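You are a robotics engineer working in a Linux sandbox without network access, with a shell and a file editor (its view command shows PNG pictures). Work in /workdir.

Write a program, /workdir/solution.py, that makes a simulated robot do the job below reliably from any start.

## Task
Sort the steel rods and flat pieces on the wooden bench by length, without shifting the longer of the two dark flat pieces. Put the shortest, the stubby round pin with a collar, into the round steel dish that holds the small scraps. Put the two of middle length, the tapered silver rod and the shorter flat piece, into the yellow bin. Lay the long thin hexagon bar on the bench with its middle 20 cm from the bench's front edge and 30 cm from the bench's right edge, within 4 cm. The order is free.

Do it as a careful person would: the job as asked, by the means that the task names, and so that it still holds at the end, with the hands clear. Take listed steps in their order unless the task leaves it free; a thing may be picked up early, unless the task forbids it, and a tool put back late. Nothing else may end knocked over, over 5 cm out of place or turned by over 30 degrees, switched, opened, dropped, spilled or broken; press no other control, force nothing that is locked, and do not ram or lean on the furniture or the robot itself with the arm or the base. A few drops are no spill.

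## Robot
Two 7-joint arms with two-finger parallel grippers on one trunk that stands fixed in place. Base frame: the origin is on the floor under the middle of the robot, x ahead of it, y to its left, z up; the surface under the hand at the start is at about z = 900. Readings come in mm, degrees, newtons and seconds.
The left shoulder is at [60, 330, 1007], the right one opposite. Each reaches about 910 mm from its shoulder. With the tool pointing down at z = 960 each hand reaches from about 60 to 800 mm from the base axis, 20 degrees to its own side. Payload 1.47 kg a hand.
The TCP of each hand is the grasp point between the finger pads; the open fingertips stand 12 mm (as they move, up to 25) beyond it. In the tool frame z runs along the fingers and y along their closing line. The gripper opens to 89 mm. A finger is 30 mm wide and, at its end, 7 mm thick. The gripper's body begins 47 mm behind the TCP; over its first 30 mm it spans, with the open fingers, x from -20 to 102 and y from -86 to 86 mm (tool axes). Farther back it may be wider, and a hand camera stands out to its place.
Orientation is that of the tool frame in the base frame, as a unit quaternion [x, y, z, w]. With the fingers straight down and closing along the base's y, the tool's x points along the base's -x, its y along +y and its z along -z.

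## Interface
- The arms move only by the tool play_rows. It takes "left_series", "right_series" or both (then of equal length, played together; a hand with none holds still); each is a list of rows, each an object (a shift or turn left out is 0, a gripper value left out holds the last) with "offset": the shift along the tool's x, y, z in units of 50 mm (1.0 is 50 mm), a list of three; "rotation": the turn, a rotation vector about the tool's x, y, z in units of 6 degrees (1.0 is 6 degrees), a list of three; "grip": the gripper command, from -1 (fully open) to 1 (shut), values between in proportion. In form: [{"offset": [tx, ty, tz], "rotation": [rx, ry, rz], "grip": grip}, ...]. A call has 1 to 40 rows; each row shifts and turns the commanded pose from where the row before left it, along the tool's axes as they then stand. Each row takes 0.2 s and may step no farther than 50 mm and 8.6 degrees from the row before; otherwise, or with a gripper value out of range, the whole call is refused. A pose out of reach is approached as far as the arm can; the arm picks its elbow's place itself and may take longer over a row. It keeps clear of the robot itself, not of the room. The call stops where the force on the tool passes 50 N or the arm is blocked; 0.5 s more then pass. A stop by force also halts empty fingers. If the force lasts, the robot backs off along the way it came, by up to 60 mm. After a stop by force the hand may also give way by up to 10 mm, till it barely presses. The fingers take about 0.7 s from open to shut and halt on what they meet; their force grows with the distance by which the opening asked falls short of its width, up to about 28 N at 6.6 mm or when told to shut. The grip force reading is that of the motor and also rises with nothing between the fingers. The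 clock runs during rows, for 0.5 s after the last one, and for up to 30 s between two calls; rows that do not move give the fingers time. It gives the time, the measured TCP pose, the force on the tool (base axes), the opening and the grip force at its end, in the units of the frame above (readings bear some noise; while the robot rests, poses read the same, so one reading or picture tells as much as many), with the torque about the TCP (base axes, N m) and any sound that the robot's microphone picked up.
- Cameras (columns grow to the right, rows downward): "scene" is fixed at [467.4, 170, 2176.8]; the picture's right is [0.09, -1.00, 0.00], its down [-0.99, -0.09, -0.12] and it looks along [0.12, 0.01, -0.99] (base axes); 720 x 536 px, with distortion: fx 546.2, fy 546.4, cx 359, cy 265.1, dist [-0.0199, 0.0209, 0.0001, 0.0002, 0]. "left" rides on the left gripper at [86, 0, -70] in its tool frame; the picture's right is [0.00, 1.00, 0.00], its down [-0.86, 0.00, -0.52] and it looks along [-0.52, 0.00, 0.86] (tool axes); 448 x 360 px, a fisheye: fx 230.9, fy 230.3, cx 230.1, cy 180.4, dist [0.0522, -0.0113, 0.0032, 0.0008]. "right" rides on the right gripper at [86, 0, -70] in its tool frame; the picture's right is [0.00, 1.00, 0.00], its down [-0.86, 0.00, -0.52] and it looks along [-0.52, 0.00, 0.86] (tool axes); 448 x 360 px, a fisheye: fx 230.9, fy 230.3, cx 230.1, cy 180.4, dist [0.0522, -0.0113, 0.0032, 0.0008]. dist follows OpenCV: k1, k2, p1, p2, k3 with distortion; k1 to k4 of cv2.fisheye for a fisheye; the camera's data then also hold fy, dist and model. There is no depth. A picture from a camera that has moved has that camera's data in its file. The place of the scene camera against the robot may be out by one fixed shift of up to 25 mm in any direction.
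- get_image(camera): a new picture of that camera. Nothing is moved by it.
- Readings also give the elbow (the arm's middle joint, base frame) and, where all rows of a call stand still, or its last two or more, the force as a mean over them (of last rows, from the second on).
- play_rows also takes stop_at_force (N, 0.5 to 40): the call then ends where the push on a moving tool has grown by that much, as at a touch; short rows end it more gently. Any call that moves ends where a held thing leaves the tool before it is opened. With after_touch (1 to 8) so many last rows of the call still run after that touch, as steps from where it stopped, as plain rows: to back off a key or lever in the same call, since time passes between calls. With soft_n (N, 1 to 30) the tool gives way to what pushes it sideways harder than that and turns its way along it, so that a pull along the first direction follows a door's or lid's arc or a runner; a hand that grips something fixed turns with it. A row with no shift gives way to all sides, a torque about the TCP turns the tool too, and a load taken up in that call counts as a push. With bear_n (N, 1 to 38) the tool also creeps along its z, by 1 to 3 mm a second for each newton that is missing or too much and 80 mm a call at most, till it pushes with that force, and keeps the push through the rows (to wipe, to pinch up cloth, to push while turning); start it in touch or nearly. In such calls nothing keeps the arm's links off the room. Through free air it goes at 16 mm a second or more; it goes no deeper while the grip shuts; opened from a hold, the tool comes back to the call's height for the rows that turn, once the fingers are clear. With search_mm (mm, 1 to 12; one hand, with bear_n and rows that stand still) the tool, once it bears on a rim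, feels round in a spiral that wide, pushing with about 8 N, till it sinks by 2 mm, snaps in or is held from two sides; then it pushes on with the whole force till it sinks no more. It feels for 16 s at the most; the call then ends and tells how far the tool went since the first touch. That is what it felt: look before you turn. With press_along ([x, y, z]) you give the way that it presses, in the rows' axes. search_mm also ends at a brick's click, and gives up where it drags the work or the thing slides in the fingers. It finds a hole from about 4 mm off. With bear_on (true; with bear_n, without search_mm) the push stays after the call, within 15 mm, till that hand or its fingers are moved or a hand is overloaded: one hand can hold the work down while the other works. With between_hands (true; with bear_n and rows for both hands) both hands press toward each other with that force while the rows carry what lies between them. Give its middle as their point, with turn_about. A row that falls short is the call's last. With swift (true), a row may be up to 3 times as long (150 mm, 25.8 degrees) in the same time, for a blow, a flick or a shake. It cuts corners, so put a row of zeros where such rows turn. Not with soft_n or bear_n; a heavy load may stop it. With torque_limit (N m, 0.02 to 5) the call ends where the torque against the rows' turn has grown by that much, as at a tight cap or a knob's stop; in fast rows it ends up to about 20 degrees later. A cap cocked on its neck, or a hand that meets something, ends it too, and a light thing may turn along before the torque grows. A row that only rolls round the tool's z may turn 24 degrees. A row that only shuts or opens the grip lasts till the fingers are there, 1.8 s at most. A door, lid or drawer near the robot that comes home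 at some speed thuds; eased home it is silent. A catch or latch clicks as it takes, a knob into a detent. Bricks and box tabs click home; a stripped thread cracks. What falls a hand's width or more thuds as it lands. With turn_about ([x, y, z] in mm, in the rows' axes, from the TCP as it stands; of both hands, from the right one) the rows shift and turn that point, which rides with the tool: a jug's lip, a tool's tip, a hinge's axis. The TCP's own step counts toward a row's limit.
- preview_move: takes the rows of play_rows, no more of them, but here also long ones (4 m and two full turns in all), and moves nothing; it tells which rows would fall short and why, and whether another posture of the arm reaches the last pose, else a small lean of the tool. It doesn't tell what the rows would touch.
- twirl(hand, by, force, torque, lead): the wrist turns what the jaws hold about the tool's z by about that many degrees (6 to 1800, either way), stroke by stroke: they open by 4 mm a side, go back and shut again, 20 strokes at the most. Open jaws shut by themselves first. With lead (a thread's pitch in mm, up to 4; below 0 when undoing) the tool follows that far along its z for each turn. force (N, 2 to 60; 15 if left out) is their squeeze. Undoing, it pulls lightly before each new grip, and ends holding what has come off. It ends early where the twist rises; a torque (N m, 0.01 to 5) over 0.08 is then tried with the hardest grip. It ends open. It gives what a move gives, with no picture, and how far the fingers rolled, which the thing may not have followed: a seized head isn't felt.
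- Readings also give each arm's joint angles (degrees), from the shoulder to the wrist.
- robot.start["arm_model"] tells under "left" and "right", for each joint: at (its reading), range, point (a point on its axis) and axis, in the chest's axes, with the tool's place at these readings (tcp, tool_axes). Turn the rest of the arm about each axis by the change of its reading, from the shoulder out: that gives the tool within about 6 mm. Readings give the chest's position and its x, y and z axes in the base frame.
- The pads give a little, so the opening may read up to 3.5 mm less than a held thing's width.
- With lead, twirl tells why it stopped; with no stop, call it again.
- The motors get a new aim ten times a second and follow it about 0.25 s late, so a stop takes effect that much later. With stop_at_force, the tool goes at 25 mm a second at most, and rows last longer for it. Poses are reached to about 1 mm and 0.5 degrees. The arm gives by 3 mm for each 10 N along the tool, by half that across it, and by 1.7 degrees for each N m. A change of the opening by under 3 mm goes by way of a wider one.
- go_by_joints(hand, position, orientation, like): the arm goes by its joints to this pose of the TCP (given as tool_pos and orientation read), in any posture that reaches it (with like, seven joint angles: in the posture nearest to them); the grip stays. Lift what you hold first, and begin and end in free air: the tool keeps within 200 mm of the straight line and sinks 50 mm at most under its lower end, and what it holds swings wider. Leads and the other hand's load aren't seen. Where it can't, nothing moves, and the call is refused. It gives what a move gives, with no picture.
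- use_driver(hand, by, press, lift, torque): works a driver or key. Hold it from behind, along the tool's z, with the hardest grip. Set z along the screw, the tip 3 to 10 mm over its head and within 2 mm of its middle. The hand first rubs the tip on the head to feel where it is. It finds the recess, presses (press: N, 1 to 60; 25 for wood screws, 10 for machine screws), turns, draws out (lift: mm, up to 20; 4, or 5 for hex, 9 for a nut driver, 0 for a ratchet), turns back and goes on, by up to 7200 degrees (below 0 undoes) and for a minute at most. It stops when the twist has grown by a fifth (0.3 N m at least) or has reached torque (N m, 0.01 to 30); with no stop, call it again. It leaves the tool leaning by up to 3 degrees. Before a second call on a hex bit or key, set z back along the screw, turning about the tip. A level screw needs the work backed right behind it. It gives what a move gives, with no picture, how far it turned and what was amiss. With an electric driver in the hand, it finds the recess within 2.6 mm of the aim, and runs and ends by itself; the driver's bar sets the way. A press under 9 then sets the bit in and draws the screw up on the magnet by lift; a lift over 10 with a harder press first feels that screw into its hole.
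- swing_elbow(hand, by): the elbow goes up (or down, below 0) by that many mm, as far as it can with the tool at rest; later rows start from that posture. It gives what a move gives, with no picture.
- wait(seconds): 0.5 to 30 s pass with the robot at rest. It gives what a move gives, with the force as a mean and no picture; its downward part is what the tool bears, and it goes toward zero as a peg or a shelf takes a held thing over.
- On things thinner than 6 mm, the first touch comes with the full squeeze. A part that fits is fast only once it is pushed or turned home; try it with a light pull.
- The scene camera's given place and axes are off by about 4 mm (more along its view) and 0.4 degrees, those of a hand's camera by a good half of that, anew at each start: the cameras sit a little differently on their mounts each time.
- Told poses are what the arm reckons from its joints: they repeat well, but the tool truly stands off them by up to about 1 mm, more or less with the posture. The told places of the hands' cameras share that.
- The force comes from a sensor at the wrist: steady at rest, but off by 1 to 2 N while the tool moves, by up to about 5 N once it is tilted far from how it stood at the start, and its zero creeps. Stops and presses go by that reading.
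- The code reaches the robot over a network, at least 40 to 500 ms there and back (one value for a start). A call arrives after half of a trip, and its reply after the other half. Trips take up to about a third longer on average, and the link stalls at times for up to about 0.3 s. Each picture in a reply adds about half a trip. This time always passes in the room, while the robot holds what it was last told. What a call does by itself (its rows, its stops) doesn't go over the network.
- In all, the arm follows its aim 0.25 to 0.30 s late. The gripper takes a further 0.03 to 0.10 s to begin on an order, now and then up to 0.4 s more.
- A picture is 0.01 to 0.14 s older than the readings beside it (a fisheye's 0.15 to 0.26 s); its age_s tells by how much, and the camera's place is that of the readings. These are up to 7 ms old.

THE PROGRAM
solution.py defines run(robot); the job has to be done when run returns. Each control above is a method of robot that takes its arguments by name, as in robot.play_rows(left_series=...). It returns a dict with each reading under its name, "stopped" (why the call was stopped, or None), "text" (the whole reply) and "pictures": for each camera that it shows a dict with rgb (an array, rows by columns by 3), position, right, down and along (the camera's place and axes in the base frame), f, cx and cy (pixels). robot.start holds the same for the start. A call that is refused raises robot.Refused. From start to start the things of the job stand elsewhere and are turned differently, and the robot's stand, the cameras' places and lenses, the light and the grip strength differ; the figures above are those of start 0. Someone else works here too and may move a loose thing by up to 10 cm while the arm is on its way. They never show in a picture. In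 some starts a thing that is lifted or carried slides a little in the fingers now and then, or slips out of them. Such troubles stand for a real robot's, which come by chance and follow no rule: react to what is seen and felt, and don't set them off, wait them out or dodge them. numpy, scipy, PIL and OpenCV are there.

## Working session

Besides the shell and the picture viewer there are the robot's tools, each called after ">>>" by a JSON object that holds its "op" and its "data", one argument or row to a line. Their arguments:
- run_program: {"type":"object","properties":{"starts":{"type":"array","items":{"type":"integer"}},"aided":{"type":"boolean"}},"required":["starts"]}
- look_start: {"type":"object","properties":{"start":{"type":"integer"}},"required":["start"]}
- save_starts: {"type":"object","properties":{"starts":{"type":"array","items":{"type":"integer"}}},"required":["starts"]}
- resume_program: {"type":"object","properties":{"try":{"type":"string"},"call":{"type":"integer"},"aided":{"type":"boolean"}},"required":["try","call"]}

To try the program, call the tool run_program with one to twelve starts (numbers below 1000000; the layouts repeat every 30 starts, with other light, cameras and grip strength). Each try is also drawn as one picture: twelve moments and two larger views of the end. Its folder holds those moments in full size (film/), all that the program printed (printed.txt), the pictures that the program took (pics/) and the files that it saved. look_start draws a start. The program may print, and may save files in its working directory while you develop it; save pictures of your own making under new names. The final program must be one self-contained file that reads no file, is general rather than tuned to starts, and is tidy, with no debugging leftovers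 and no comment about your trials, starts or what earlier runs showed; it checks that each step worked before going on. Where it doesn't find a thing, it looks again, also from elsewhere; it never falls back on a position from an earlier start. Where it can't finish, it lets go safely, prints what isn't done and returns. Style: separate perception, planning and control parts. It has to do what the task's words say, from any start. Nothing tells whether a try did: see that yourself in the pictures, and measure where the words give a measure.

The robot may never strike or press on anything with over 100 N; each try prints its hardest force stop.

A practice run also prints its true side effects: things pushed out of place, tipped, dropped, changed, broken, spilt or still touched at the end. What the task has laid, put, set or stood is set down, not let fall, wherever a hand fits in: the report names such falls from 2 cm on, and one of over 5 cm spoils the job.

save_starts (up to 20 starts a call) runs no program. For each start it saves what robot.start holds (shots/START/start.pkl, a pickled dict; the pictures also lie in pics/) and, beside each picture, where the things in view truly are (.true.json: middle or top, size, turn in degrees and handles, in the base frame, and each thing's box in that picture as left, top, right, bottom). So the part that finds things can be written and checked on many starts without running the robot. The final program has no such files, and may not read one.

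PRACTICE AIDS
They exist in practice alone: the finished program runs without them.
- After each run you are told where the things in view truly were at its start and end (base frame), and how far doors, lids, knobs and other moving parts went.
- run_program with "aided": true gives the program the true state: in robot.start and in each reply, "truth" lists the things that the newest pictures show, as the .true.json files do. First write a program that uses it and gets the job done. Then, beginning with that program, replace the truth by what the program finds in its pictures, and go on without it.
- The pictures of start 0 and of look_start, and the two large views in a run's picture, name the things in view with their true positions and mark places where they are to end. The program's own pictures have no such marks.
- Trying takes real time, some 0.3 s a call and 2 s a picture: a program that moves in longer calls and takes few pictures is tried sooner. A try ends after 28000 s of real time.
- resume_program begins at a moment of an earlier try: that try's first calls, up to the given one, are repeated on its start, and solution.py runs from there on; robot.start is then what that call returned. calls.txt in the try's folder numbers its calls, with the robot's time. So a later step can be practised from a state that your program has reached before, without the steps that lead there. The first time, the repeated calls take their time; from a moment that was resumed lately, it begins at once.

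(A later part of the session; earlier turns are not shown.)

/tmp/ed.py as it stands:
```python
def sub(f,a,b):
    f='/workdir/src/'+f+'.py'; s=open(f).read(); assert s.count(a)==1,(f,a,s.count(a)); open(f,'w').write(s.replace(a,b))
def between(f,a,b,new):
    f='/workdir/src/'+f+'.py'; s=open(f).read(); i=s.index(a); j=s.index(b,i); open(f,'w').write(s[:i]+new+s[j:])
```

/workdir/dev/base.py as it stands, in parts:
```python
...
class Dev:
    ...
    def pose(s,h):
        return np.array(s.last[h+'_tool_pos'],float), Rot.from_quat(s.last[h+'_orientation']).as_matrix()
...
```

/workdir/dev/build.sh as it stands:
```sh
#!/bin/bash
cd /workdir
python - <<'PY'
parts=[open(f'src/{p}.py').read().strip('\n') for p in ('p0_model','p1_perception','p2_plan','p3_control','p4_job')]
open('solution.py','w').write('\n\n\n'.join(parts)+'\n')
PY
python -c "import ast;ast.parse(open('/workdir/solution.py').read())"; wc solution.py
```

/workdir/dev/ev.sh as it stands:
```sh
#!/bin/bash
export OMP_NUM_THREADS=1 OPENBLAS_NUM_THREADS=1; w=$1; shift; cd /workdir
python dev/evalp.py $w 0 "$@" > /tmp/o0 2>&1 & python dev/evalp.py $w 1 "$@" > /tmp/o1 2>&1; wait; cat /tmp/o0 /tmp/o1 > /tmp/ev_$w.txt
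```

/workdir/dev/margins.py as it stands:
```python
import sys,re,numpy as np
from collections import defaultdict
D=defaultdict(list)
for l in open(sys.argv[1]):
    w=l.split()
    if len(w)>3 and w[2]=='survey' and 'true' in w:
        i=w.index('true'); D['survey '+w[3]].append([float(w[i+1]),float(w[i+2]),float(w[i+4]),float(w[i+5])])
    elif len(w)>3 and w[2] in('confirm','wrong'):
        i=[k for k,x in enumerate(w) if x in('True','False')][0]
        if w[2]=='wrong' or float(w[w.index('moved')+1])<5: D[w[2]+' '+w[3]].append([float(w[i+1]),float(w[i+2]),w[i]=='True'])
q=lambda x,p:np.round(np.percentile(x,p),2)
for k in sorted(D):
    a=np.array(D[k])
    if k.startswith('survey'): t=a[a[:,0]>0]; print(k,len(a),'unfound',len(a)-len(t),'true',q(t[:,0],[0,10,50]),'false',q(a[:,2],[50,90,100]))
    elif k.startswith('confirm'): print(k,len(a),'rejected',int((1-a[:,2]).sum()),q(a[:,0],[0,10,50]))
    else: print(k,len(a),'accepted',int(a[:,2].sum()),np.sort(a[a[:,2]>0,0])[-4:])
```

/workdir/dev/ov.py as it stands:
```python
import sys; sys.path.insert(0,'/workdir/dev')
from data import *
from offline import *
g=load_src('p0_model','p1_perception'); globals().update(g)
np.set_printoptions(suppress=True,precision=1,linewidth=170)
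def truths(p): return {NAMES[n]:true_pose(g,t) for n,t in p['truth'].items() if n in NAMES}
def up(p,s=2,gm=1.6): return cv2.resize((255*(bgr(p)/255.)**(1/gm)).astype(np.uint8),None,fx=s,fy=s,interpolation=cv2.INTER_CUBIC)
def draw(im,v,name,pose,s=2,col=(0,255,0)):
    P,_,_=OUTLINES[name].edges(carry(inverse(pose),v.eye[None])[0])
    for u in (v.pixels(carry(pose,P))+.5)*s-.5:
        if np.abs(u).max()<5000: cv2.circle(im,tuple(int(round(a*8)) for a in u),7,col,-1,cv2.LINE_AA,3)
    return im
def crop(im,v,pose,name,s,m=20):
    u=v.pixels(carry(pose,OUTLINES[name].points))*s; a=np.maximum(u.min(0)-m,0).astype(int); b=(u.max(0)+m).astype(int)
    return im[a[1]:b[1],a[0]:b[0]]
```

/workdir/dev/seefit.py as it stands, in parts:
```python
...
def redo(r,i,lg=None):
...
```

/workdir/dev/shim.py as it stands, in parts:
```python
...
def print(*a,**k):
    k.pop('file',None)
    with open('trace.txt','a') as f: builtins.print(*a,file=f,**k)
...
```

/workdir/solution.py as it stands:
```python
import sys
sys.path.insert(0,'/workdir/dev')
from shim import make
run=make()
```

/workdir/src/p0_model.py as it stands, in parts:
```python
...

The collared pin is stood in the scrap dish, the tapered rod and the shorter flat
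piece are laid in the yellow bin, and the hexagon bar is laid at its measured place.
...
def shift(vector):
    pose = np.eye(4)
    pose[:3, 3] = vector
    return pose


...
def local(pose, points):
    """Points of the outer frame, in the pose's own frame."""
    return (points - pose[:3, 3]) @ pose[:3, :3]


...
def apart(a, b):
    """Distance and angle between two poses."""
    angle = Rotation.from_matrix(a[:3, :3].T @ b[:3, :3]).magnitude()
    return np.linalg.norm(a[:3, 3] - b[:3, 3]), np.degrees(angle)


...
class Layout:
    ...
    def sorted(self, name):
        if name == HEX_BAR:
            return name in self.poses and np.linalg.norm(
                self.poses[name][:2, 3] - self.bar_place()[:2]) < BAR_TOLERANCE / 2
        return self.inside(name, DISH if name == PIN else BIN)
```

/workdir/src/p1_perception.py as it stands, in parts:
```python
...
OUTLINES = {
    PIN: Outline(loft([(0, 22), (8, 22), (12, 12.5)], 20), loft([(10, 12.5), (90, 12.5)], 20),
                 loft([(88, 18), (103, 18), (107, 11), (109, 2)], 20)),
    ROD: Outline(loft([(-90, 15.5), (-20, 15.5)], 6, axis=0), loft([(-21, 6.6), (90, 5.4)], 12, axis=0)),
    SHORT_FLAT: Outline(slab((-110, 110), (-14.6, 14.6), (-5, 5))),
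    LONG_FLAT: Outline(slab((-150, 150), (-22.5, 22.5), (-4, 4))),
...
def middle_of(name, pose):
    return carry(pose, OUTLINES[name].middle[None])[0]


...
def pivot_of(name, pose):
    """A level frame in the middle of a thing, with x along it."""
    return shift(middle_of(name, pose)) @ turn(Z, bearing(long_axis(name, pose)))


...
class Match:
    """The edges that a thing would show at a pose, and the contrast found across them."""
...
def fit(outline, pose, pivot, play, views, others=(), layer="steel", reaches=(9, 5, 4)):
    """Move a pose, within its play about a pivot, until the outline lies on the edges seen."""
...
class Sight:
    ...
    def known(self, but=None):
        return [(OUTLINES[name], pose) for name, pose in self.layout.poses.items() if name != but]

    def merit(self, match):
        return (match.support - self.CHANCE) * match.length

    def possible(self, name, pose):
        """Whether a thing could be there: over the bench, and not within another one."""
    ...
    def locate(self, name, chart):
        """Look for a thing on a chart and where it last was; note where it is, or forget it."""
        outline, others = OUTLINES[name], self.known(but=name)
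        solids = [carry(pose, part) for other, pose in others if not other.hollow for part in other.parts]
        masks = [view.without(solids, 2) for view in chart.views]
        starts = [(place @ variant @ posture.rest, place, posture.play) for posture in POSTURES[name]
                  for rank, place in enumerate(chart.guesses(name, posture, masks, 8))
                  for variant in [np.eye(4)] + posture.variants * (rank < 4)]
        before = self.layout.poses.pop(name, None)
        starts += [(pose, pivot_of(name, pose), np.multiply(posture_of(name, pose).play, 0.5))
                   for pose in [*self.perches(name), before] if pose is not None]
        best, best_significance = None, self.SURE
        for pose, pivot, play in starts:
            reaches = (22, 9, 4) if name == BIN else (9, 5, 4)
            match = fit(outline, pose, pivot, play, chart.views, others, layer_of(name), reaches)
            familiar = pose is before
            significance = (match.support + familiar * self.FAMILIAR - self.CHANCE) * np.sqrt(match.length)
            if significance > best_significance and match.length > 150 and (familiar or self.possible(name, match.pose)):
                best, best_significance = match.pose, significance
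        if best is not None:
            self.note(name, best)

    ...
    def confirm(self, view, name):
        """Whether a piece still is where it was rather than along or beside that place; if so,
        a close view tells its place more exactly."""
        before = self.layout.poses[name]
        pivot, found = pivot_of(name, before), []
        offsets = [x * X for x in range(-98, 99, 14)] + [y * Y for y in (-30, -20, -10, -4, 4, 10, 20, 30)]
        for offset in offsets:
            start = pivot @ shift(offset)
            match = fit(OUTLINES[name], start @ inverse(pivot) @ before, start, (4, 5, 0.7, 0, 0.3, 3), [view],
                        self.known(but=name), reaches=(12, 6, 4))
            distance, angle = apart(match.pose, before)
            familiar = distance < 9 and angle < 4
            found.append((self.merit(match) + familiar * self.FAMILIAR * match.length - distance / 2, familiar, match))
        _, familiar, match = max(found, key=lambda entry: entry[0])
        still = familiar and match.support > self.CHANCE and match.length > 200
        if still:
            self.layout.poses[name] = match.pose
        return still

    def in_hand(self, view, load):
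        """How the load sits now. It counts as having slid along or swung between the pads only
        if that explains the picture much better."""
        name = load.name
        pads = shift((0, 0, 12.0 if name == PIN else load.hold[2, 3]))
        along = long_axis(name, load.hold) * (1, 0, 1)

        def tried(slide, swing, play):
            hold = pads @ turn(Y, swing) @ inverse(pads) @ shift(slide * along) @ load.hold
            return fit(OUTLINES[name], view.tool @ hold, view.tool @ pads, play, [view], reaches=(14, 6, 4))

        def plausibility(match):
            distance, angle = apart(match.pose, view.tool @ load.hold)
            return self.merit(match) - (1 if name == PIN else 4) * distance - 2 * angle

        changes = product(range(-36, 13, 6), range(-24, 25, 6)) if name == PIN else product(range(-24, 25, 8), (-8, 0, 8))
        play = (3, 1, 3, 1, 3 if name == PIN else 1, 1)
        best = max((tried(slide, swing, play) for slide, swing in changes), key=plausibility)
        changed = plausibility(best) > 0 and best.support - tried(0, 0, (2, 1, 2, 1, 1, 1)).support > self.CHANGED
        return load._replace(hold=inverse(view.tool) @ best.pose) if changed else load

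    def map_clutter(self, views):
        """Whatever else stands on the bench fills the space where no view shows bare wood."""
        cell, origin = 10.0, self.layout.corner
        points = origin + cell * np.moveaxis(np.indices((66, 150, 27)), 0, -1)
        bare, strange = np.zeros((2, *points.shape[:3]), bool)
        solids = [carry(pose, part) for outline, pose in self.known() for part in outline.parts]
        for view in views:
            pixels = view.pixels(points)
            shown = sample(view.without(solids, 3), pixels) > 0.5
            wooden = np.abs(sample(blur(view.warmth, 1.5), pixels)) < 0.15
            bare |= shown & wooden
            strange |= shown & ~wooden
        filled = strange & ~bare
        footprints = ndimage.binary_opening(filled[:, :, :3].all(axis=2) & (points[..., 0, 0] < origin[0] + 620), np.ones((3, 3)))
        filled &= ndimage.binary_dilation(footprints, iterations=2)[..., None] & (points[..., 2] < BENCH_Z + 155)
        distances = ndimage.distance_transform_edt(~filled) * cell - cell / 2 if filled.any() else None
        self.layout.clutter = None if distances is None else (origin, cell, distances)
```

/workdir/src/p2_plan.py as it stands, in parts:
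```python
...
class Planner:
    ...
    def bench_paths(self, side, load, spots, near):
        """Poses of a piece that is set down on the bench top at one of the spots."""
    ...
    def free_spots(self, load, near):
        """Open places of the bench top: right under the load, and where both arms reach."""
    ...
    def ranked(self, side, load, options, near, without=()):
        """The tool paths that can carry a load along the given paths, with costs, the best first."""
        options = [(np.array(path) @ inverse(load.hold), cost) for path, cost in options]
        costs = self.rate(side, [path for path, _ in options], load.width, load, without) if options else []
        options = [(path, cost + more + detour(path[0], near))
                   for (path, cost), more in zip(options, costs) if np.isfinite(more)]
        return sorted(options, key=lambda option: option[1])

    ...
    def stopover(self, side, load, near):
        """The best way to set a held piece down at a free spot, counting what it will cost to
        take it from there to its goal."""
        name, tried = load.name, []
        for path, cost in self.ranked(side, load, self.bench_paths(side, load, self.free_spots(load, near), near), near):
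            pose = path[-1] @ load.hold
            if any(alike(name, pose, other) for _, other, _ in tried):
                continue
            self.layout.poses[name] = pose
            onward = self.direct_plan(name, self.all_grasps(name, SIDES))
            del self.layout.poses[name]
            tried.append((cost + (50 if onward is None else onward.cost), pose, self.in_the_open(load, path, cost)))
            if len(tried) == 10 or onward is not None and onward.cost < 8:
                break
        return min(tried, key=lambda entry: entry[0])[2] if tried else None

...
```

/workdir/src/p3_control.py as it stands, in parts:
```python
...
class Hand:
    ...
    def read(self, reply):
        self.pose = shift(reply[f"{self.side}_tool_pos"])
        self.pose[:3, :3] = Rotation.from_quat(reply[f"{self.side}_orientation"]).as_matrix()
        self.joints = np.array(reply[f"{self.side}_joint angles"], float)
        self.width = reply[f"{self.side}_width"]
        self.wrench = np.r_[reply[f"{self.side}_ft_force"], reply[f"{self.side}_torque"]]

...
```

View /workdir/v/fit2.png

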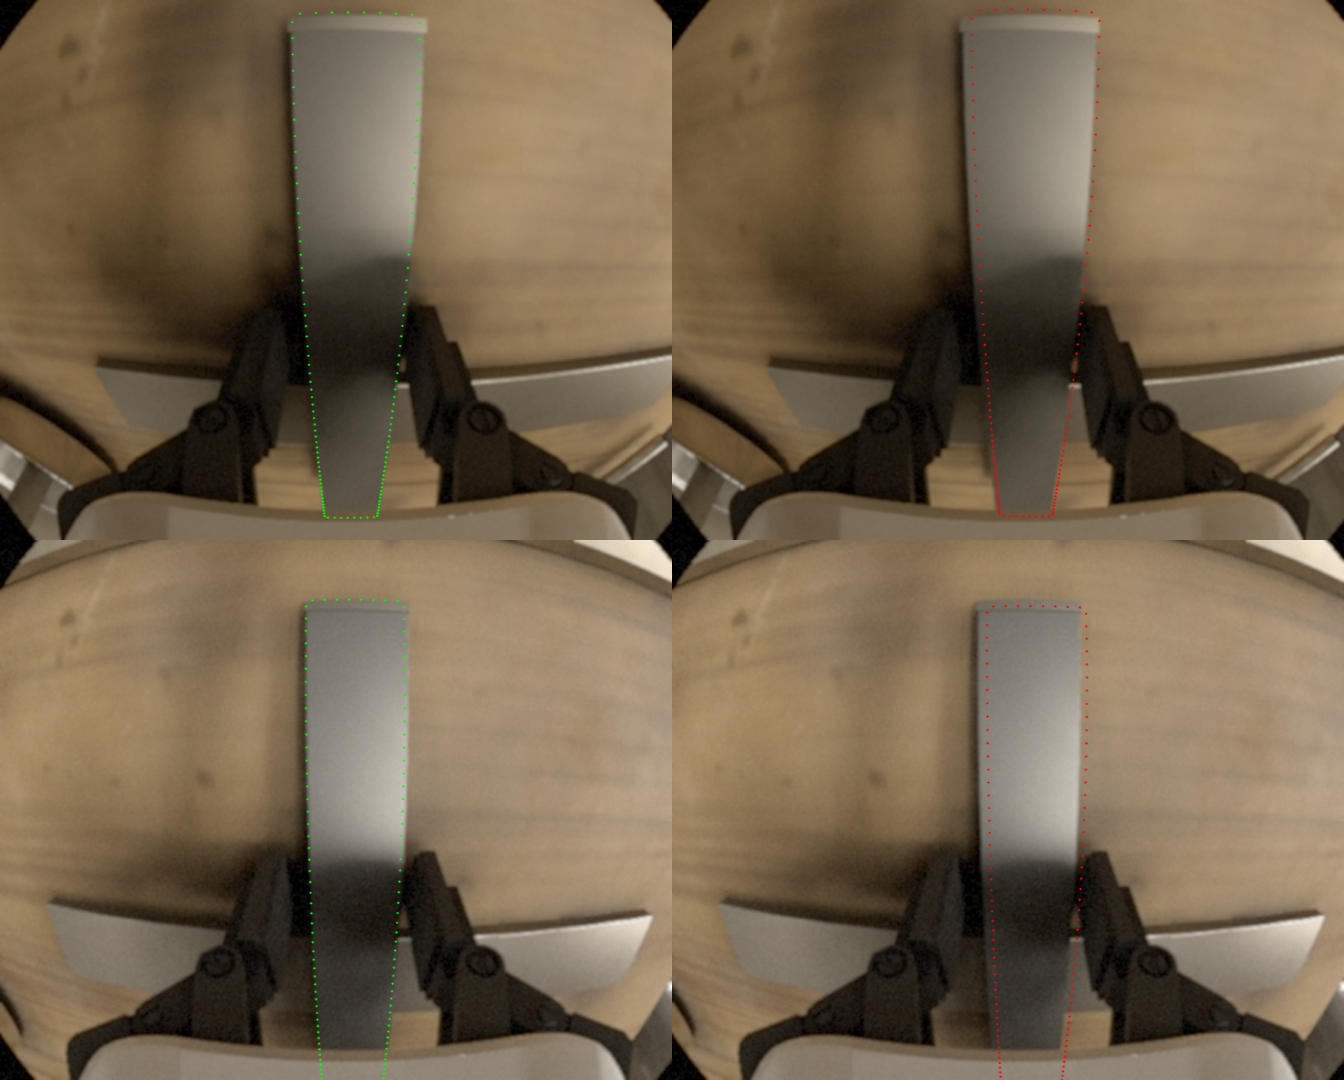

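```bash
cd /workdir; export OMP_NUM_THREADS=1; cat > /tmp/t1.py <<'E'
import sys; sys.path.insert(0,'/workdir/dev')
from seefit import *
for r,i in (('015_start34',10),('015_start35',11)):
    e,L,S,vs,T,res=redo(r,i); n=SHORT_FLAT
    before=e['before'][n]; ms=[m for o,m in fits if o is OUTLINES[n]]
    best=max(ms,key=S.merit)
    d=local(best.pose,before[:3,3])[0]
    print(r,'rival',best.support,best.length,d)
    for dd in np.arange(-6,7,1.5):
        p=best.pose@shift((d+dd)*X)
        m=Match(OUTLINES[n],p,vs,S.known(but=n)); print(dd,round(m.support,2),round(m.length),round(S.merit(m)),'rival merit',round(S.merit(best)))
E
python /tmp/t1.py
```

```text
015_start34 rival 0.817677706139983 672.2299148187442 43.161204092740206
-6.0 0.83 663 284 rival merit 281
-4.5 0.85 656 297 rival merit 281
-3.0 0.84 656 292 rival merit 281
-1.5 0.83 660 285 rival merit 281
0.0 0.76 741 264 rival merit 281
1.5 0.87 732 341 rival merit 281
3.0 0.76 725 257 rival merit 281
4.5 0.79 713 281 rival merit 281
6.0 0.78 706 269 rival merit 281
015_start35 rival 0.8032176008228528 711.5925277579472 55.465712604537785
-6.0 0.75 711 246 rival merit 287
-4.5 0.76 700 253 rival merit 287
-3.0 0.78 697 266 rival merit 287
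-1.5 0.76 690 248 rival merit 287
0.0 0.79 683 266 rival merit 287
1.5 0.88 680 327 rival merit 287
3.0 0.81 669 271 rival merit 287
4.5 0.8 665 266 rival merit 287
6.0 0.81 662 269 rival merit 287
```

```bash
cd /workdir; export OMP_NUM_THREADS=1; dev/ev.sh cw 013 014 015; cp /tmp/ev_cw.txt /tmp/ev_cw_old.txt; python dev/margins.py /tmp/ev_cw_old.txt; grep -c BAD /tmp/ev_cw_old.txt; grep BAD /tmp/ev_cw_old.txt | cut -c1-170
```

```text
confirm collare 95 rejected 0 [0.43 0.54 0.7 ]
confirm hexagon 61 rejected 0 [0.44 0.49 0.58]
confirm shorter 57 rejected 2 [0.76 0.81 0.87]
confirm tapered 73 rejected 0 [0.48 0.56 0.67]
wrong collare 240 accepted 3 [0.45 0.54 0.54]
wrong hexagon 126 accepted 0 []
wrong shorter 147 accepted 1 [0.4]
wrong tapered 177 accepted 0 []
16
013_start16 13 confirm shorter True 0.85 389 w 38 h 206 moved 7 err [1.5 0.3 6.7] 0.3 BAD
013_start18 13 confirm shorter True 0.90 384 w 38 h 206 moved 6 err [-0.5  3.   5.8] 0.1 BAD
013_start26 38 confirm tapered True 0.80 438 w 40 h 179 moved 8 err [-1.3  4.2 -5.9] 0.4 BAD
014_start19 3 wrong collare True 0.54 258 off 89 BAD
014_start19 13 confirm shorter True 0.90 376 w 38 h 205 moved 6 err [-0.4  1.1  6.3] 0.5 BAD
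015_start33 13 confirm shorter True 0.89 366 w 38 h 206 moved 7 err [-1.5  0.1  6.5] 0.3 BAD
015_start35 11 confirm shorter False 0.80 712 w 44 h 28 moved 4 err [  4.7 -58.   -0.4] 0.6 BAD
015_start35 11 wrong shorter True 0.40 659 off 47 BAD
015_start35 23 confirm shorter True 0.87 381 w 38 h 203 moved 7 err [0.  0.7 6.8] 0.1 BAD
013_start17 14 confirm shorter True 0.91 387 w 38 h 208 moved 7 err [ 3.3 -1.3  6.5] 0.3 BAD
013_start19 3 wrong collare True 0.54 254 off 89 BAD
013_start19 43 wrong collare True 0.45 441 off 94 BAD
015_start32 13 confirm shorter True 0.90 391 w 38 h 200 moved 6 err [ 3.  -1.9  5.4] 0.7 BAD
015_start34 7 confirm collare False 0.39 394 w 58 h 112 moved 9 err [ 6.  -1.7  7.4] 0.4 BAD
015_start34 10 confirm shorter False 0.82 672 w 44 h 26 moved 2 err [  1.7 -42.7   0.7] 0.2 BAD
015_start34 17 confirm shorter True 0.85 394 w 38 h 200 moved 6 err [-0.3 -0.2  6.1] 0.5 BAD
```

```bash
cd /workdir; export OMP_NUM_THREADS=1; cp src/p1_perception.py /tmp/p1_backup.py; PYTHONPATH=/tmp python - <<'E'
from ed import *
between('p1_perception','    def confirm(self, view, name):','    def in_hand(self',
'''    def confirm(self, view, name):
        """Whether a piece still is where it was rather than along or beside that place; if so,
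        a close view tells its place more exactly."""
        before = self.layout.poses[name]
        pivot = pivot_of(name, before)

        def tried(pose, offset):
            move = shift(pivot[:3, :3] @ offset)
            return fit(OUTLINES[name], move @ pose, pivot_of(name, move @ pose), (4, 5, 0.7, 0, 0.3, 3), [view],
                       self.known(but=name), reaches=(12, 6, 4))

        def familiar(match):
            distance, angle = apart(match.pose, before)
            return distance < 9 and angle < 4

        def plausibility(match):
            return self.merit(match) + familiar(match) * self.FAMILIAR * match.length - apart(match.pose, before)[0] / 2

        offsets = [x * X for x in range(-98, 99, 14)] + [y * Y for y in (-30, -20, -10, -4, 4, 10, 20, 30)]
        best = max((tried(before, offset) for offset in offsets), key=plausibility)
        if not familiar(best):      # it may only have found the long sides better
            best = max(best, tried(best.pose, -local(pivot, middle_of(name, best.pose)) * X), key=plausibility)
        still = familiar(best) and best.support > self.CHANCE and best.length > 200
        if still:
            self.layout.poses[name] = best.pose
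        return still

''')
E
dev/ev.sh cw 013 014 015; python dev/margins.py /tmp/ev_cw.txt; grep BAD /tmp/ev_cw.txt | cut -c1-170
```

```text
confirm collare 95 rejected 0 [0.43 0.54 0.7 ]
confirm hexagon 61 rejected 0 [0.44 0.49 0.58]
confirm shorter 57 rejected 1 [0.76 0.8  0.87]
confirm tapered 73 rejected 0 [0.48 0.56 0.67]
wrong collare 240 accepted 3 [0.45 0.54 0.54]
wrong hexagon 126 accepted 0 []
wrong shorter 147 accepted 1 [0.4]
wrong tapered 177 accepted 0 []
013_start16 13 confirm shorter True 0.85 389 w 38 h 206 moved 7 err [1.5 0.3 6.7] 0.3 BAD
013_start18 13 confirm shorter True 0.90 384 w 38 h 206 moved 6 err [-0.5  3.   5.8] 0.1 BAD
013_start26 38 confirm tapered True 0.80 438 w 40 h 179 moved 8 err [-1.3  4.2 -5.9] 0.4 BAD
014_start19 3 wrong collare True 0.54 258 off 89 BAD
014_start19 13 confirm shorter True 0.90 376 w 38 h 205 moved 6 err [-0.4  1.1  6.3] 0.5 BAD
015_start33 13 confirm shorter True 0.89 366 w 38 h 206 moved 7 err [-1.5  0.1  6.5] 0.3 BAD
015_start35 11 confirm shorter False 0.80 712 w 44 h 28 moved 4 err [  4.7 -58.   -0.4] 0.6 BAD
015_start35 11 wrong shorter True 0.40 659 off 47 BAD
015_start35 23 confirm shorter True 0.87 381 w 38 h 203 moved 7 err [0.  0.7 6.8] 0.1 BAD
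013_start17 14 confirm shorter True 0.91 387 w 38 h 208 moved 7 err [ 3.3 -1.3  6.5] 0.3 BAD
013_start19 3 wrong collare True 0.54 254 off 89 BAD
013_start19 43 wrong collare True 0.45 441 off 94 BAD
015_start32 13 confirm shorter True 0.90 391 w 38 h 200 moved 6 err [ 3.  -1.9  5.4] 0.7 BAD
015_start34 7 confirm collare False 0.39 394 w 58 h 112 moved 9 err [ 6.  -1.7  7.4] 0.4 BAD
015_start34 17 confirm shorter True 0.85 394 w 38 h 200 moved 6 err [-0.3 -0.2  6.1] 0.5 BAD
```

```bash
cd /workdir; export OMP_NUM_THREADS=1; PYTHONPATH=/tmp python - <<'E'
from ed import *
sub('p1_perception','''        def tried(pose, offset):
            move = shift(pivot[:3, :3] @ offset)
            return fit(OUTLINES[name], move @ pose, pivot_of(name, move @ pose), (4, 5, 0.7, 0, 0.3, 3), [view],
                       self.known(but=name), reaches=(12, 6, 4))
''','''        def tried(pose, offset, reaches=(12, 6, 4)):
            pose = shift(pivot[:3, :3] @ offset) @ pose
            return fit(OUTLINES[name], pose, pivot_of(name, pose), (4, 5, 0.7, 0, 0.3, 3), [view],
                       self.known(but=name), reaches=reaches)
''')
sub('p1_perception','''            best = max(best, tried(best.pose, -local(pivot, middle_of(name, best.pose)) * X), key=plausibility)
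''','''            back = -local(pivot, middle_of(name, best.pose)) * X
            best = max(best, tried(best.pose, back, reaches=(4,)), key=plausibility)
''')
E
dev/ev.sh cw 013 014 015; python dev/margins.py /tmp/ev_cw.txt; grep BAD /tmp/ev_cw.txt | grep -v "confirm shorter True" | cut -c1-170
```

```text
confirm collare 95 rejected 0 [0.43 0.54 0.7 ]
confirm hexagon 61 rejected 0 [0.44 0.49 0.58]
confirm shorter 57 rejected 1 [0.76 0.8  0.87]
confirm tapered 73 rejected 0 [0.48 0.56 0.67]
wrong collare 240 accepted 3 [0.45 0.54 0.54]
wrong hexagon 126 accepted 0 []
wrong shorter 147 accepted 1 [0.4]
wrong tapered 177 accepted 0 []
013_start26 38 confirm tapered True 0.80 438 w 40 h 179 moved 8 err [-1.3  4.2 -5.9] 0.4 BAD
014_start19 3 wrong collare True 0.54 258 off 89 BAD
015_start35 11 confirm shorter False 0.80 712 w 44 h 28 moved 4 err [  4.7 -58.   -0.4] 0.6 BAD
015_start35 11 wrong shorter True 0.40 659 off 47 BAD
013_start19 3 wrong collare True 0.54 254 off 89 BAD
013_start19 43 wrong collare True 0.45 441 off 94 BAD
015_start34 7 confirm collare False 0.39 394 w 58 h 112 moved 9 err [ 6.  -1.7  7.4] 0.4 BAD
```

```bash
cd /workdir; export OMP_NUM_THREADS=1; cat > /tmp/t1.py <<'E'
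import sys; sys.path.insert(0,'/workdir/dev')
from seefit import *
for r,i in (('015_start34',10),('015_start35',11)):
    e,L,S,vs,T,res=redo(r,i); n=SHORT_FLAT
    before=e['before'][n]; ms=[m for o,m in fits if o is OUTLINES[n]]
    for m in sorted(ms,key=lambda m:-S.merit(m))[:4]+ms[-1:]: print(local(before,m.pose[:3,3]),apart(m.pose,before),m.support,m.length,S.merit(m))
E
python /tmp/t1.py
```

```text
[-43.2   0.    3.8] (np.float64(43.31805604108), np.float64(0.15984992846266066)) 0.8176777061399831 672.2299148187302 280.7754488201635
[-29.8   0.    3.1] (np.float64(29.96914821481757), np.float64(0.17377704214776007)) 0.7812880891173213 696.5565983635956 265.58873435211683
[1.1 0.  1.8] (np.float64(2.0904563620194896), np.float64(0.40414556088576004)) 0.7608900613592445 730.7734658227314 263.72888092047333
[-16.3   0.    2.4] (np.float64(16.52369405520365), np.float64(0.24865446551204476)) 0.7949321250503444 653.5377238925322 258.10304209744294
[1.1 0.  1.8] (np.float64(2.0904563620194896), np.float64(0.40414556088576004)) 0.7608900613592445 730.7734658227314 263.72888092047333
[-55.5   0.3   4.6] (np.float64(55.652943836930646), np.float64(0.10977535546338063)) 0.8032176008228534 711.5925277579511 286.92663180603074
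[-42.7   0.3   3.8] (np.float64(42.84304998521613), np.float64(0.13070195364662698)) 0.7864887475914112 680.8807450147274 263.152746399849
[-29.3   0.3   3. ] (np.float64(29.42416128387524), np.float64(0.13321102830944526)) 0.7686820860918249 681.4898627818212 251.2531042608333
[-70.3   0.3   5.5] (np.float64(70.51028195988015), np.float64(0.1023781174754608)) 0.7599854084886961 684.8210783048132 246.52559561522753
[0.5 0.2 1.1] (np.float64(1.1797320809496623), np.float64(0.227683780954755)) 0.7244830407964149 673.1890441893518 218.43842808939297
```

```bash
cd /workdir; export OMP_NUM_THREADS=1; cp /tmp/p1_backup.py src/p1_perception.py; PYTHONPATH=/tmp python - <<'E'
from ed import *
sub('p1_perception','''        pivot, found = pivot_of(name, before), []
''','''        pivot, found = pivot_of(name, before) if name == PIN else before, []
''')
E
dev/ev.sh cw 013 014 015; python dev/margins.py /tmp/ev_cw.txt; grep BAD /tmp/ev_cw.txt | grep -v "confirm shorter True" | cut -c1-170
```

```text
confirm collare 95 rejected 0 [0.43 0.54 0.7 ]
confirm hexagon 61 rejected 0 [0.44 0.49 0.58]
confirm shorter 57 rejected 0 [0.71 0.79 0.87]
confirm tapered 73 rejected 0 [0.48 0.56 0.67]
wrong collare 240 accepted 3 [0.45 0.54 0.54]
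wrong hexagon 126 accepted 0 []
wrong shorter 147 accepted 0 []
wrong tapered 177 accepted 0 []
013_start26 38 confirm tapered True 0.80 438 w 40 h 179 moved 8 err [-1.3  4.2 -5.9] 0.4 BAD
014_start19 3 wrong collare True 0.54 258 off 89 BAD
013_start19 3 wrong collare True 0.54 254 off 89 BAD
013_start19 43 wrong collare True 0.45 441 off 94 BAD
015_start34 7 confirm collare False 0.39 394 w 58 h 112 moved 9 err [ 6.  -1.7  7.4] 0.4 BAD
```

```bash
cd /workdir; dev/build.sh; awk 'length>120{print FILENAME": "FNR": "length}' solution.py; python -m pyflakes solution.py 2>&1 | head; python - <<'E'
import ast,re
src=open('/workdir/solution.py').read(); t=ast.parse(src)
names=set()
for n in ast.walk(t):
    if isinstance(n,(ast.FunctionDef,ast.ClassDef)): names.add(n.name)
    if isinstance(n,ast.Assign):
        for x in ast.walk(n):
            if isinstance(x,ast.Name) and isinstance(x.ctx,ast.Store): names.add(x.id)
            if isinstance(x,ast.Attribute) and isinstance(x.ctx,ast.Store): names.add(x.attr)
    if isinstance(n,ast.arg): names.add(n.arg)
for n in sorted(names):
    if len(re.findall(r'\b'+n+r'\b',src))<2: print('unused',n)
E
grep -n -i -E "truth|trial|start [0-9]|debug|open\(|pickle|os\.|environ" solution.py
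```

```text
 1651 10298 85142 solution.py
solution.py: 661: 121
solution.py: 720: 122
solution.py: 739: 130
solution.py: 1121: 121
python3.13: No module named pyflakes
unused run
1095:    def in_the_open(self, load, path, cost):
1114:            return self.in_the_open(load, path, cost)
1128:            tried.append((cost + (50 if onward is None else onward.cost), pose, self.in_the_open(load, path, cost)))
```

```bash
cd /workdir; PYTHONPATH=/tmp python - <<'E'
from ed import *
sub('p1_perception','''            if significance > best_significance and match.length > 150 and (familiar or self.possible(name, match.pose)):
''','''            better = significance > best_significance and match.length > 150
            if better and (familiar or self.possible(name, match.pose)):
''')
sub('p1_perception','''        changes = product(range(-36, 13, 6), range(-24, 25, 6)) if name == PIN else product(range(-24, 25, 8), (-8, 0, 8))
''','''        slides, swings = (range(-36, 13, 6), range(-24, 25, 6)) if name == PIN else (range(-24, 25, 8), (-8, 0, 8))
''')
sub('p1_perception','for slide, swing in changes)','for slide, swing in product(slides, swings))')
sub('p1_perception','''        footprints = ndimage.binary_opening(filled[:, :, :3].all(axis=2) & (points[..., 0, 0] < origin[0] + 620), np.ones((3, 3)))
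''','''        off_the_wall = points[..., 0, 0] < origin[0] + BENCH_DEPTH - 30
        footprints = ndimage.binary_opening(filled[:, :, :3].all(axis=2) & off_the_wall, np.ones((3, 3)))
''')
sub('p2_plan','''        for path, cost in self.ranked(side, load, self.bench_paths(side, load, self.free_spots(load, near), near), near):
''','''        options = self.bench_paths(side, load, self.free_spots(load, near), near)
        for path, cost in self.ranked(side, load, options, near):
''')
sub('p0_model','The collared pin is stood in the scrap dish,','The collared pin is set in the scrap dish,')
E
dev/build.sh; awk 'length>120{print FILENAME": "FNR": "length}' solution.py
```

```text
 1654 10311 85250 solution.py
```

>>> {"op": "run_program", "data": {
  "starts": [36,37,38,39,40,41]
}}

```text
start 36: the program ran to its end; ended at 490 s after 282 calls; force stops 0; side effects: none; picture: runs/016_start36/film.png
truly, at the start (base frame, mm): locating pin middle [451.0, 334.0, 955.0], turned 24.0 degrees; scrap dish middle [773.0, 232.0, 921.0], turned -122.0 degrees; drift pin middle [351.0, 296.0, 914.0], turned -84.0 degrees; offcut bin middle [408.0, 541.0, 962.0], turned 98.0 degrees; sawn flat bar middle [453.0, 109.0, 912.0], turned -90.0 degrees; hexagon bar middle [420.0, -40.0, 910.0], turned 180.0 degrees; fitting bench top top [525.0, 80.0, 900.0], turned -90.0 degrees; flat bar middle [420.0, 140.0, 904.0], turned 180.0 degrees; lid middle [700.0, 40.0, 1019.0], turned 180.0 degrees
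truly, at the end (base frame, mm): locating pin middle [769.0, 233.0, 969.0], turned 32.0 degrees; scrap dish middle [773.0, 232.0, 921.0], turned -122.0 degrees; drift pin middle [409.0, 543.0, 928.0], turned 9.0 degrees; offcut bin middle [408.0, 542.0, 962.0], turned 98.0 degrees; sawn flat bar middle [409.0, 542.0, 909.0], turned 8.0 degrees; hexagon bar middle [400.0, -251.0, 910.0], turned -138.0 degrees; fitting bench top top [525.0, 80.0, 900.0], turned -90.0 degrees; flat bar middle [420.0, 140.0, 904.0], turned 180.0 degrees; vice jaw middle [205.0, 820.0, 970.0], slid to -0.0 (shut 0.0, open 80.0); vice screw bar middle [130.0, 820.0, 946.0], turned to -0.0 degrees (shut 0.0, open 200.0)
truly, parts that move: vice jaw slides from 0 (shut) to 80 (open) mm: -0 at the start, -0 to -0 on the way, -0 at the end; vice screw bar turns from 0 (shut) to 200 (open) degrees: -0 at the start, -0 to -0 on the way, -0 at the end
Looking again: the collared pin is not where it was.
Looking again: the hexagon bar has slipped from the fingers.
Done: the collared pin is at its goal.
Done: the shorter flat piece is at its goal.
Done: the tapered rod is at its goal.
Done: the hexagon bar is at its goal.

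start 37: the program ran to its end; ended at 667 s after 340 calls; force stops 0; side effects: none; picture: runs/016_start37/film.png
truly, at the start (base frame, mm): locating pin middle [686.0, 397.0, 955.0], turned -174.0 degrees; scrap dish middle [845.0, 222.0, 921.0], turned 85.0 degrees; drift pin middle [346.0, 310.0, 914.0], turned 114.0 degrees; offcut bin middle [552.0, 433.0, 962.0], turned 173.0 degrees; sawn flat bar middle [553.0, 59.0, 912.0], turned -90.0 degrees; hexagon bar middle [520.0, -90.0, 910.0], turned 180.0 degrees; fitting bench top top [625.0, 30.0, 900.0], turned -90.0 degrees; flat bar middle [520.0, 90.0, 904.0], turned 180.0 degrees
truly, at the end (base frame, mm): locating pin middle [844.0, 221.0, 969.0], turned -142.0 degrees; scrap dish middle [845.0, 222.0, 921.0], turned 85.0 degrees; drift pin middle [559.0, 435.0, 928.0], turned -97.0 degrees; offcut bin middle [557.0, 438.0, 962.0], turned 172.0 degrees; sawn flat bar middle [560.0, 438.0, 909.0], turned 82.0 degrees; hexagon bar middle [496.0, -295.0, 910.0], turned 135.0 degrees; fitting bench top top [625.0, 30.0, 900.0], turned -90.0 degrees; flat bar middle [520.0, 90.0, 904.0], turned 180.0 degrees; vice jaw middle [305.0, 770.0, 970.0], slid to -0.0 (shut 0.0, open 80.0); vice screw bar middle [230.0, 770.0, 946.0], turned to -0.0 degrees (shut 0.0, open 200.0)
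truly, parts that move: vice jaw slides from 0 (shut) to 80 (open) mm: -0 at the start, -0 to -0 on the way, -0 at the end; vice screw bar turns from 0 (shut) to 200 (open) degrees: -0 at the start, -0 to -0 on the way, -0 at the end
Looking again: the tapered rod has slipped from the fingers.
Looking again: the collared pin has slipped from the fingers.
Looking again: the scrap dish is not where it was.
Done: the collared pin is at its goal.
Done: the shorter flat piece is at its goal.
Done: the tapered rod is at its goal.
Done: the hexagon bar is at its goal.

start 38: the program ran to its end; ended at 336 s after 169 calls; force stops 0; side effects: none; picture: runs/016_start38/film.png
truly, at the start (base frame, mm): locating pin middle [542.0, 262.0, 955.0], turned -180.0 degrees; scrap dish middle [729.0, 136.0, 921.0], turned 155.0 degrees; drift pin middle [299.0, 163.0, 914.0], turned -37.0 degrees; offcut bin middle [392.0, 482.0, 962.0], turned -3.0 degrees; sawn flat bar middle [453.0, -41.0, 912.0], turned -90.0 degrees; hexagon bar middle [420.0, -190.0, 910.0], turned -180.0 degrees; fitting bench top top [525.0, -70.0, 900.0], turned -90.0 degrees; flat bar middle [420.0, -10.0, 904.0], turned -180.0 degrees; water jug middle [700.0, -310.0, 972.0], turned -150.0 degrees; lid middle [700.0, -110.0, 1019.0], turned -180.0 degrees
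truly, at the end (base frame, mm): locating pin middle [731.0, 137.0, 969.0], turned 168.0 degrees; scrap dish middle [729.0, 136.0, 921.0], turned 155.0 degrees; drift pin middle [395.0, 483.0, 928.0], turned 87.0 degrees; offcut bin middle [396.0, 485.0, 962.0], turned -3.0 degrees; sawn flat bar middle [398.0, 485.0, 909.0], turned -93.0 degrees; hexagon bar middle [398.0, -398.0, 910.0], turned -135.0 degrees; fitting bench top top [525.0, -70.0, 900.0], turned -90.0 degrees; flat bar middle [420.0, -10.0, 904.0], turned -180.0 degrees; vice jaw middle [205.0, 670.0, 970.0], slid to -0.0 (shut 0.0, open 80.0); vice screw bar middle [130.0, 670.0, 946.0], turned to -0.0 degrees (shut 0.0, open 200.0)
truly, parts that move: vice jaw slides from 0 (shut) to 80 (open) mm: -0 at the start, -0 to -0 on the way, -0 at the end; vice screw bar turns from 0 (shut) to 200 (open) degrees: -0 at the start, -0 to -0 on the way, -0 at the end
Done: the collared pin is at its goal.
Done: the shorter flat piece is at its goal.
Done: the tapered rod is at its goal.
Done: the hexagon bar is at its goal.

start 39: the program ran to its end; ended at 320 s after 186 calls; force stops 0; side effects: none; picture: runs/016_start39/film.png
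truly, at the start (base frame, mm): locating pin middle [760.0, 270.0, 955.0], turned 67.0 degrees; scrap dish middle [909.0, 163.0, 921.0], turned 153.0 degrees; drift pin middle [430.0, -21.0, 914.0], turned -176.0 degrees; offcut bin middle [525.0, 480.0, 962.0], turned 151.0 degrees; sawn flat bar middle [603.0, 59.0, 912.0], turned -90.0 degrees; hexagon bar middle [595.0, -206.0, 910.0], turned -47.0 degrees; fitting bench top top [675.0, 30.0, 900.0], turned -90.0 degrees; flat bar middle [570.0, 90.0, 904.0], turned -180.0 degrees; vice jaw middle [355.0, 770.0, 970.0], slid to -0.0 (shut 0.0, open 80.0); vice screw bar middle [280.0, 770.0, 946.0], turned to -0.0 degrees (shut 0.0, open 200.0)
truly, at the end (base frame, mm): locating pin middle [909.0, 164.0, 969.0], turned 72.0 degrees; scrap dish middle [909.0, 163.0, 921.0], turned 153.0 degrees; drift pin middle [525.0, 483.0, 928.0], turned -119.0 degrees; offcut bin middle [526.0, 482.0, 962.0], turned 151.0 degrees; sawn flat bar middle [529.0, 482.0, 909.0], turned 61.0 degrees; hexagon bar middle [549.0, -300.0, 910.0], turned -48.0 degrees; fitting bench top top [675.0, 30.0, 900.0], turned -90.0 degrees; flat bar middle [570.0, 90.0, 904.0], turned 180.0 degrees; vice jaw middle [355.0, 770.0, 970.0], slid to -0.0 (shut 0.0, open 80.0); vice screw bar middle [280.0, 770.0, 946.0], turned to -0.0 degrees (shut 0.0, open 200.0)
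truly, parts that move: vice jaw slides from 0 (shut) to 80 (open) mm: -0 at the start, -0 to -0 on the way, -0 at the end; vice screw bar turns from 0 (shut) to 200 (open) degrees: -0 at the start, -0 to -0 on the way, -0 at the end
Done: the collared pin is at its goal.
Done: the shorter flat piece is at its goal.
Done: the tapered rod is at its goal.
Done: the hexagon bar is at its goal.

start 40: the program ran to its end; ended at 704 s after 394 calls; force stops 0; side effects: burr bar was dropped, not set down; sawn flat bar was let fall 5 cm into its place; picture: runs/016_start40/film.png
truly, at the start (base frame, mm): locating pin middle [696.0, 79.0, 955.0], turned -128.0 degrees; scrap dish middle [836.0, 103.0, 921.0], turned 83.0 degrees; drift pin middle [327.0, 221.0, 914.0], turned 101.0 degrees; offcut bin middle [532.0, 271.0, 962.0], turned 154.0 degrees; sawn flat bar middle [552.0, -91.0, 912.0], turned -90.0 degrees; hexagon bar middle [520.0, -240.0, 910.0], turned 180.0 degrees; fitting bench top top [625.0, -120.0, 900.0], turned -90.0 degrees; flat bar middle [520.0, -60.0, 904.0], turned 180.0 degrees
truly, at the end (base frame, mm): locating pin middle [834.0, 102.0, 969.0], turned -151.0 degrees; scrap dish middle [836.0, 103.0, 921.0], turned 83.0 degrees; drift pin middle [533.0, 270.0, 918.0], turned 64.0 degrees; offcut bin middle [532.0, 271.0, 962.0], turned 154.0 degrees; sawn flat bar middle [553.0, -45.0, 923.0], turned -79.0 degrees; hexagon bar middle [499.0, -452.0, 910.0], turned -141.0 degrees; fitting bench top top [625.0, -120.0, 900.0], turned -90.0 degrees; flat bar middle [520.0, -60.0, 904.0], turned 180.0 degrees; vice jaw middle [305.0, 620.0, 970.0], slid to -0.0 (shut 0.0, open 80.0); vice screw bar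 middle [230.0, 620.0, 946.0], turned to -0.0 degrees (shut 0.0, open 200.0)
truly, parts that move: vice jaw slides from 0 (shut) to 80 (open) mm: -0 at the start, -0 to -0 on the way, -0 at the end; vice screw bar turns from 0 (shut) to 200 (open) degrees: -0 at the start, -0 to -0 on the way, -0 at the end
Looking again: the shorter flat piece has slipped from the fingers.
Looking again: the hexagon bar has slipped from the fingers.
Done: the collared pin is at its goal.
Not done: the shorter flat piece was not seen at its goal.
Done: the tapered rod is at its goal.
Done: the hexagon bar is at its goal.

start 41: the program ran to its end; ended at 345 s after 196 calls; force stops 0; side effects: none; picture: runs/016_start41/film.png
truly, at the start (base frame, mm): locating pin middle [711.0, 348.0, 955.0], turned -38.0 degrees; scrap dish middle [899.0, 243.0, 921.0], turned -83.0 degrees; drift pin middle [367.0, 291.0, 914.0], turned 93.0 degrees; offcut bin middle [595.0, 581.0, 962.0], turned -169.0 degrees; sawn flat bar middle [603.0, 59.0, 912.0], turned -90.0 degrees; hexagon bar middle [570.0, -90.0, 910.0], turned 180.0 degrees; fitting bench top top [675.0, 30.0, 900.0], turned -90.0 degrees; flat bar middle [570.0, 90.0, 904.0], turned 180.0 degrees; vice jaw middle [355.0, 770.0, 970.0], slid to -0.0 (shut 0.0, open 80.0); vice screw bar middle [280.0, 770.0, 946.0], turned to -0.0 degrees (shut 0.0, open 200.0)
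truly, at the end (base frame, mm): locating pin middle [898.0, 242.0, 969.0], turned -57.0 degrees; scrap dish middle [899.0, 243.0, 921.0], turned -83.0 degrees; drift pin middle [597.0, 586.0, 928.0], turned 101.0 degrees; offcut bin middle [596.0, 581.0, 962.0], turned -169.0 degrees; sawn flat bar middle [598.0, 583.0, 909.0], turned 101.0 degrees; hexagon bar middle [546.0, -300.0, 910.0], turned -135.0 degrees; fitting bench top top [675.0, 30.0, 900.0], turned -90.0 degrees; flat bar middle [570.0, 90.0, 904.0], turned 180.0 degrees; vice jaw middle [355.0, 770.0, 970.0], slid to -0.0 (shut 0.0, open 80.0); vice screw bar middle [280.0, 770.0, 946.0], turned to -0.0 degrees (shut 0.0, open 200.0)
truly, parts that move: vice jaw slides from 0 (shut) to 80 (open) mm: -0 at the start, -0 to -0 on the way, -0 at the end; vice screw bar turns from 0 (shut) to 200 (open) degrees: -0 at the start, -0 to -0 on the way, -0 at the end
Done: the collared pin is at its goal.
Done: the shorter flat piece is at its goal.
Done: the tapered rod is at its goal.
Done: the hexagon bar is at its goal.
```

View /workdir/runs/016_start40/film.png

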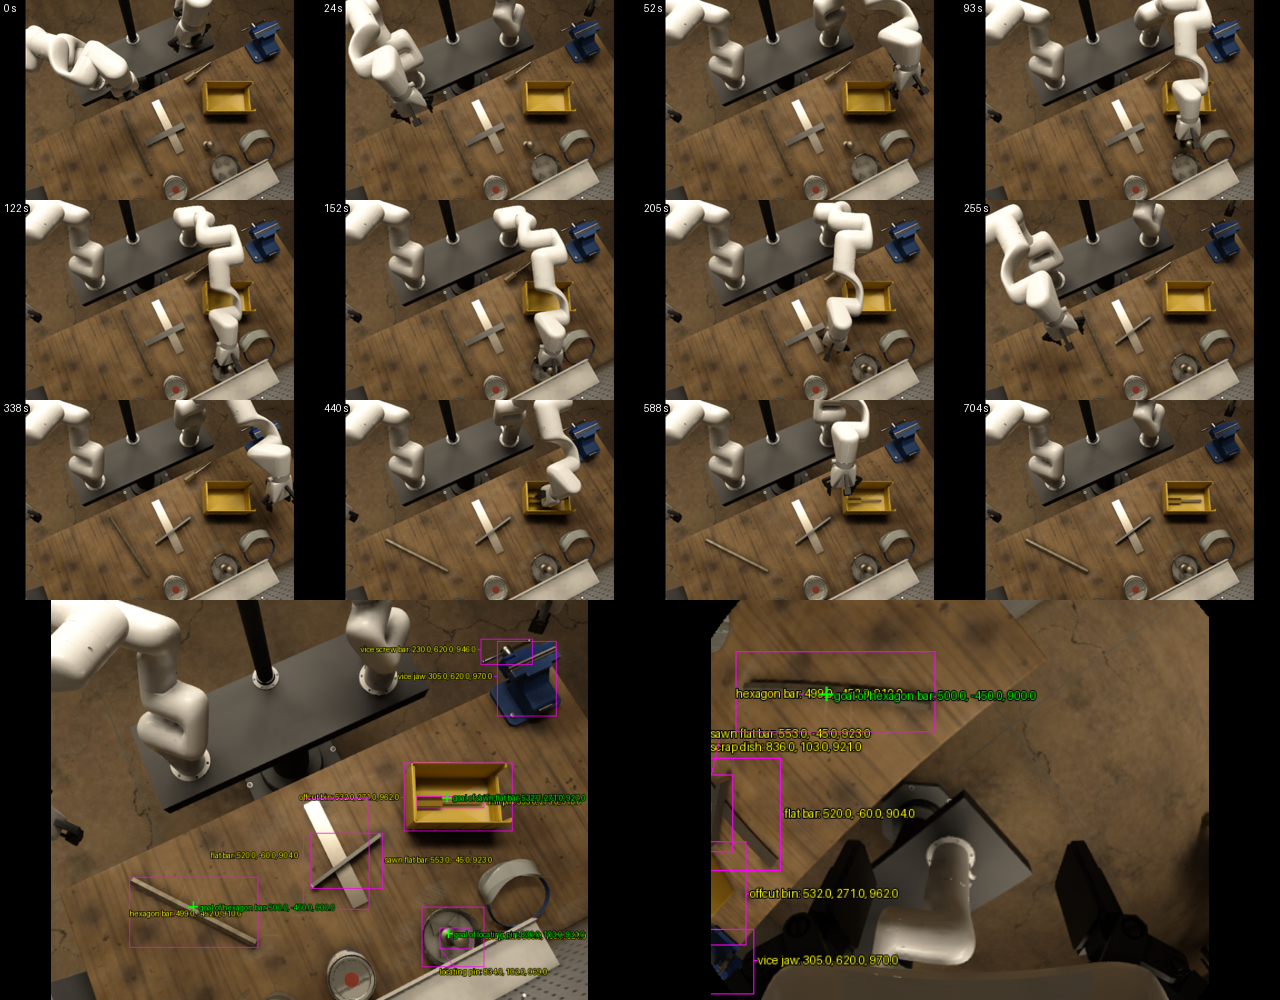

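```bash
cd /workdir; ls runs/016_start40 runs/016_start40/film; ls runs/016_start40/pics | wc -l; ls runs/016_start40/pics | head -8; sed -n 1,12p runs/016_start40/calls.txt | cut -c1-250; grep -n -i -E "stop|slip|left the|thud" runs/016_start40/calls.txt | cut -c1-200 | head -60
```

```text
runs/016_start40:
calls.txt
film
film.png
pics
printed.txt
solution.py

runs/016_start40/film:
00_0s.png
01_24s.png
02_52s.png
03_93s.png
04_122s.png
05_152s.png
06_205s.png
07_255s.png
08_338s.png
09_440s.png
10_588s.png
11_704s.png
204
000_left.json
000_left.png
000_right.json
000_right.png
000_scene.json
000_scene.png
008_left.json
008_left.png
1 3.4 s go_by_joints
2 6.8 s go_by_joints
3 9.1 s go_by_joints
4 10.4 s go_by_joints
5 11.8 s go_by_joints
6 12.0 s get_image
7 14.5 s go_by_joints
8 16.0 s go_by_joints
9 16.1 s get_image
10 17.6 s go_by_joints
11 19.2 s go_by_joints
12 20.6 s go_by_joints
```

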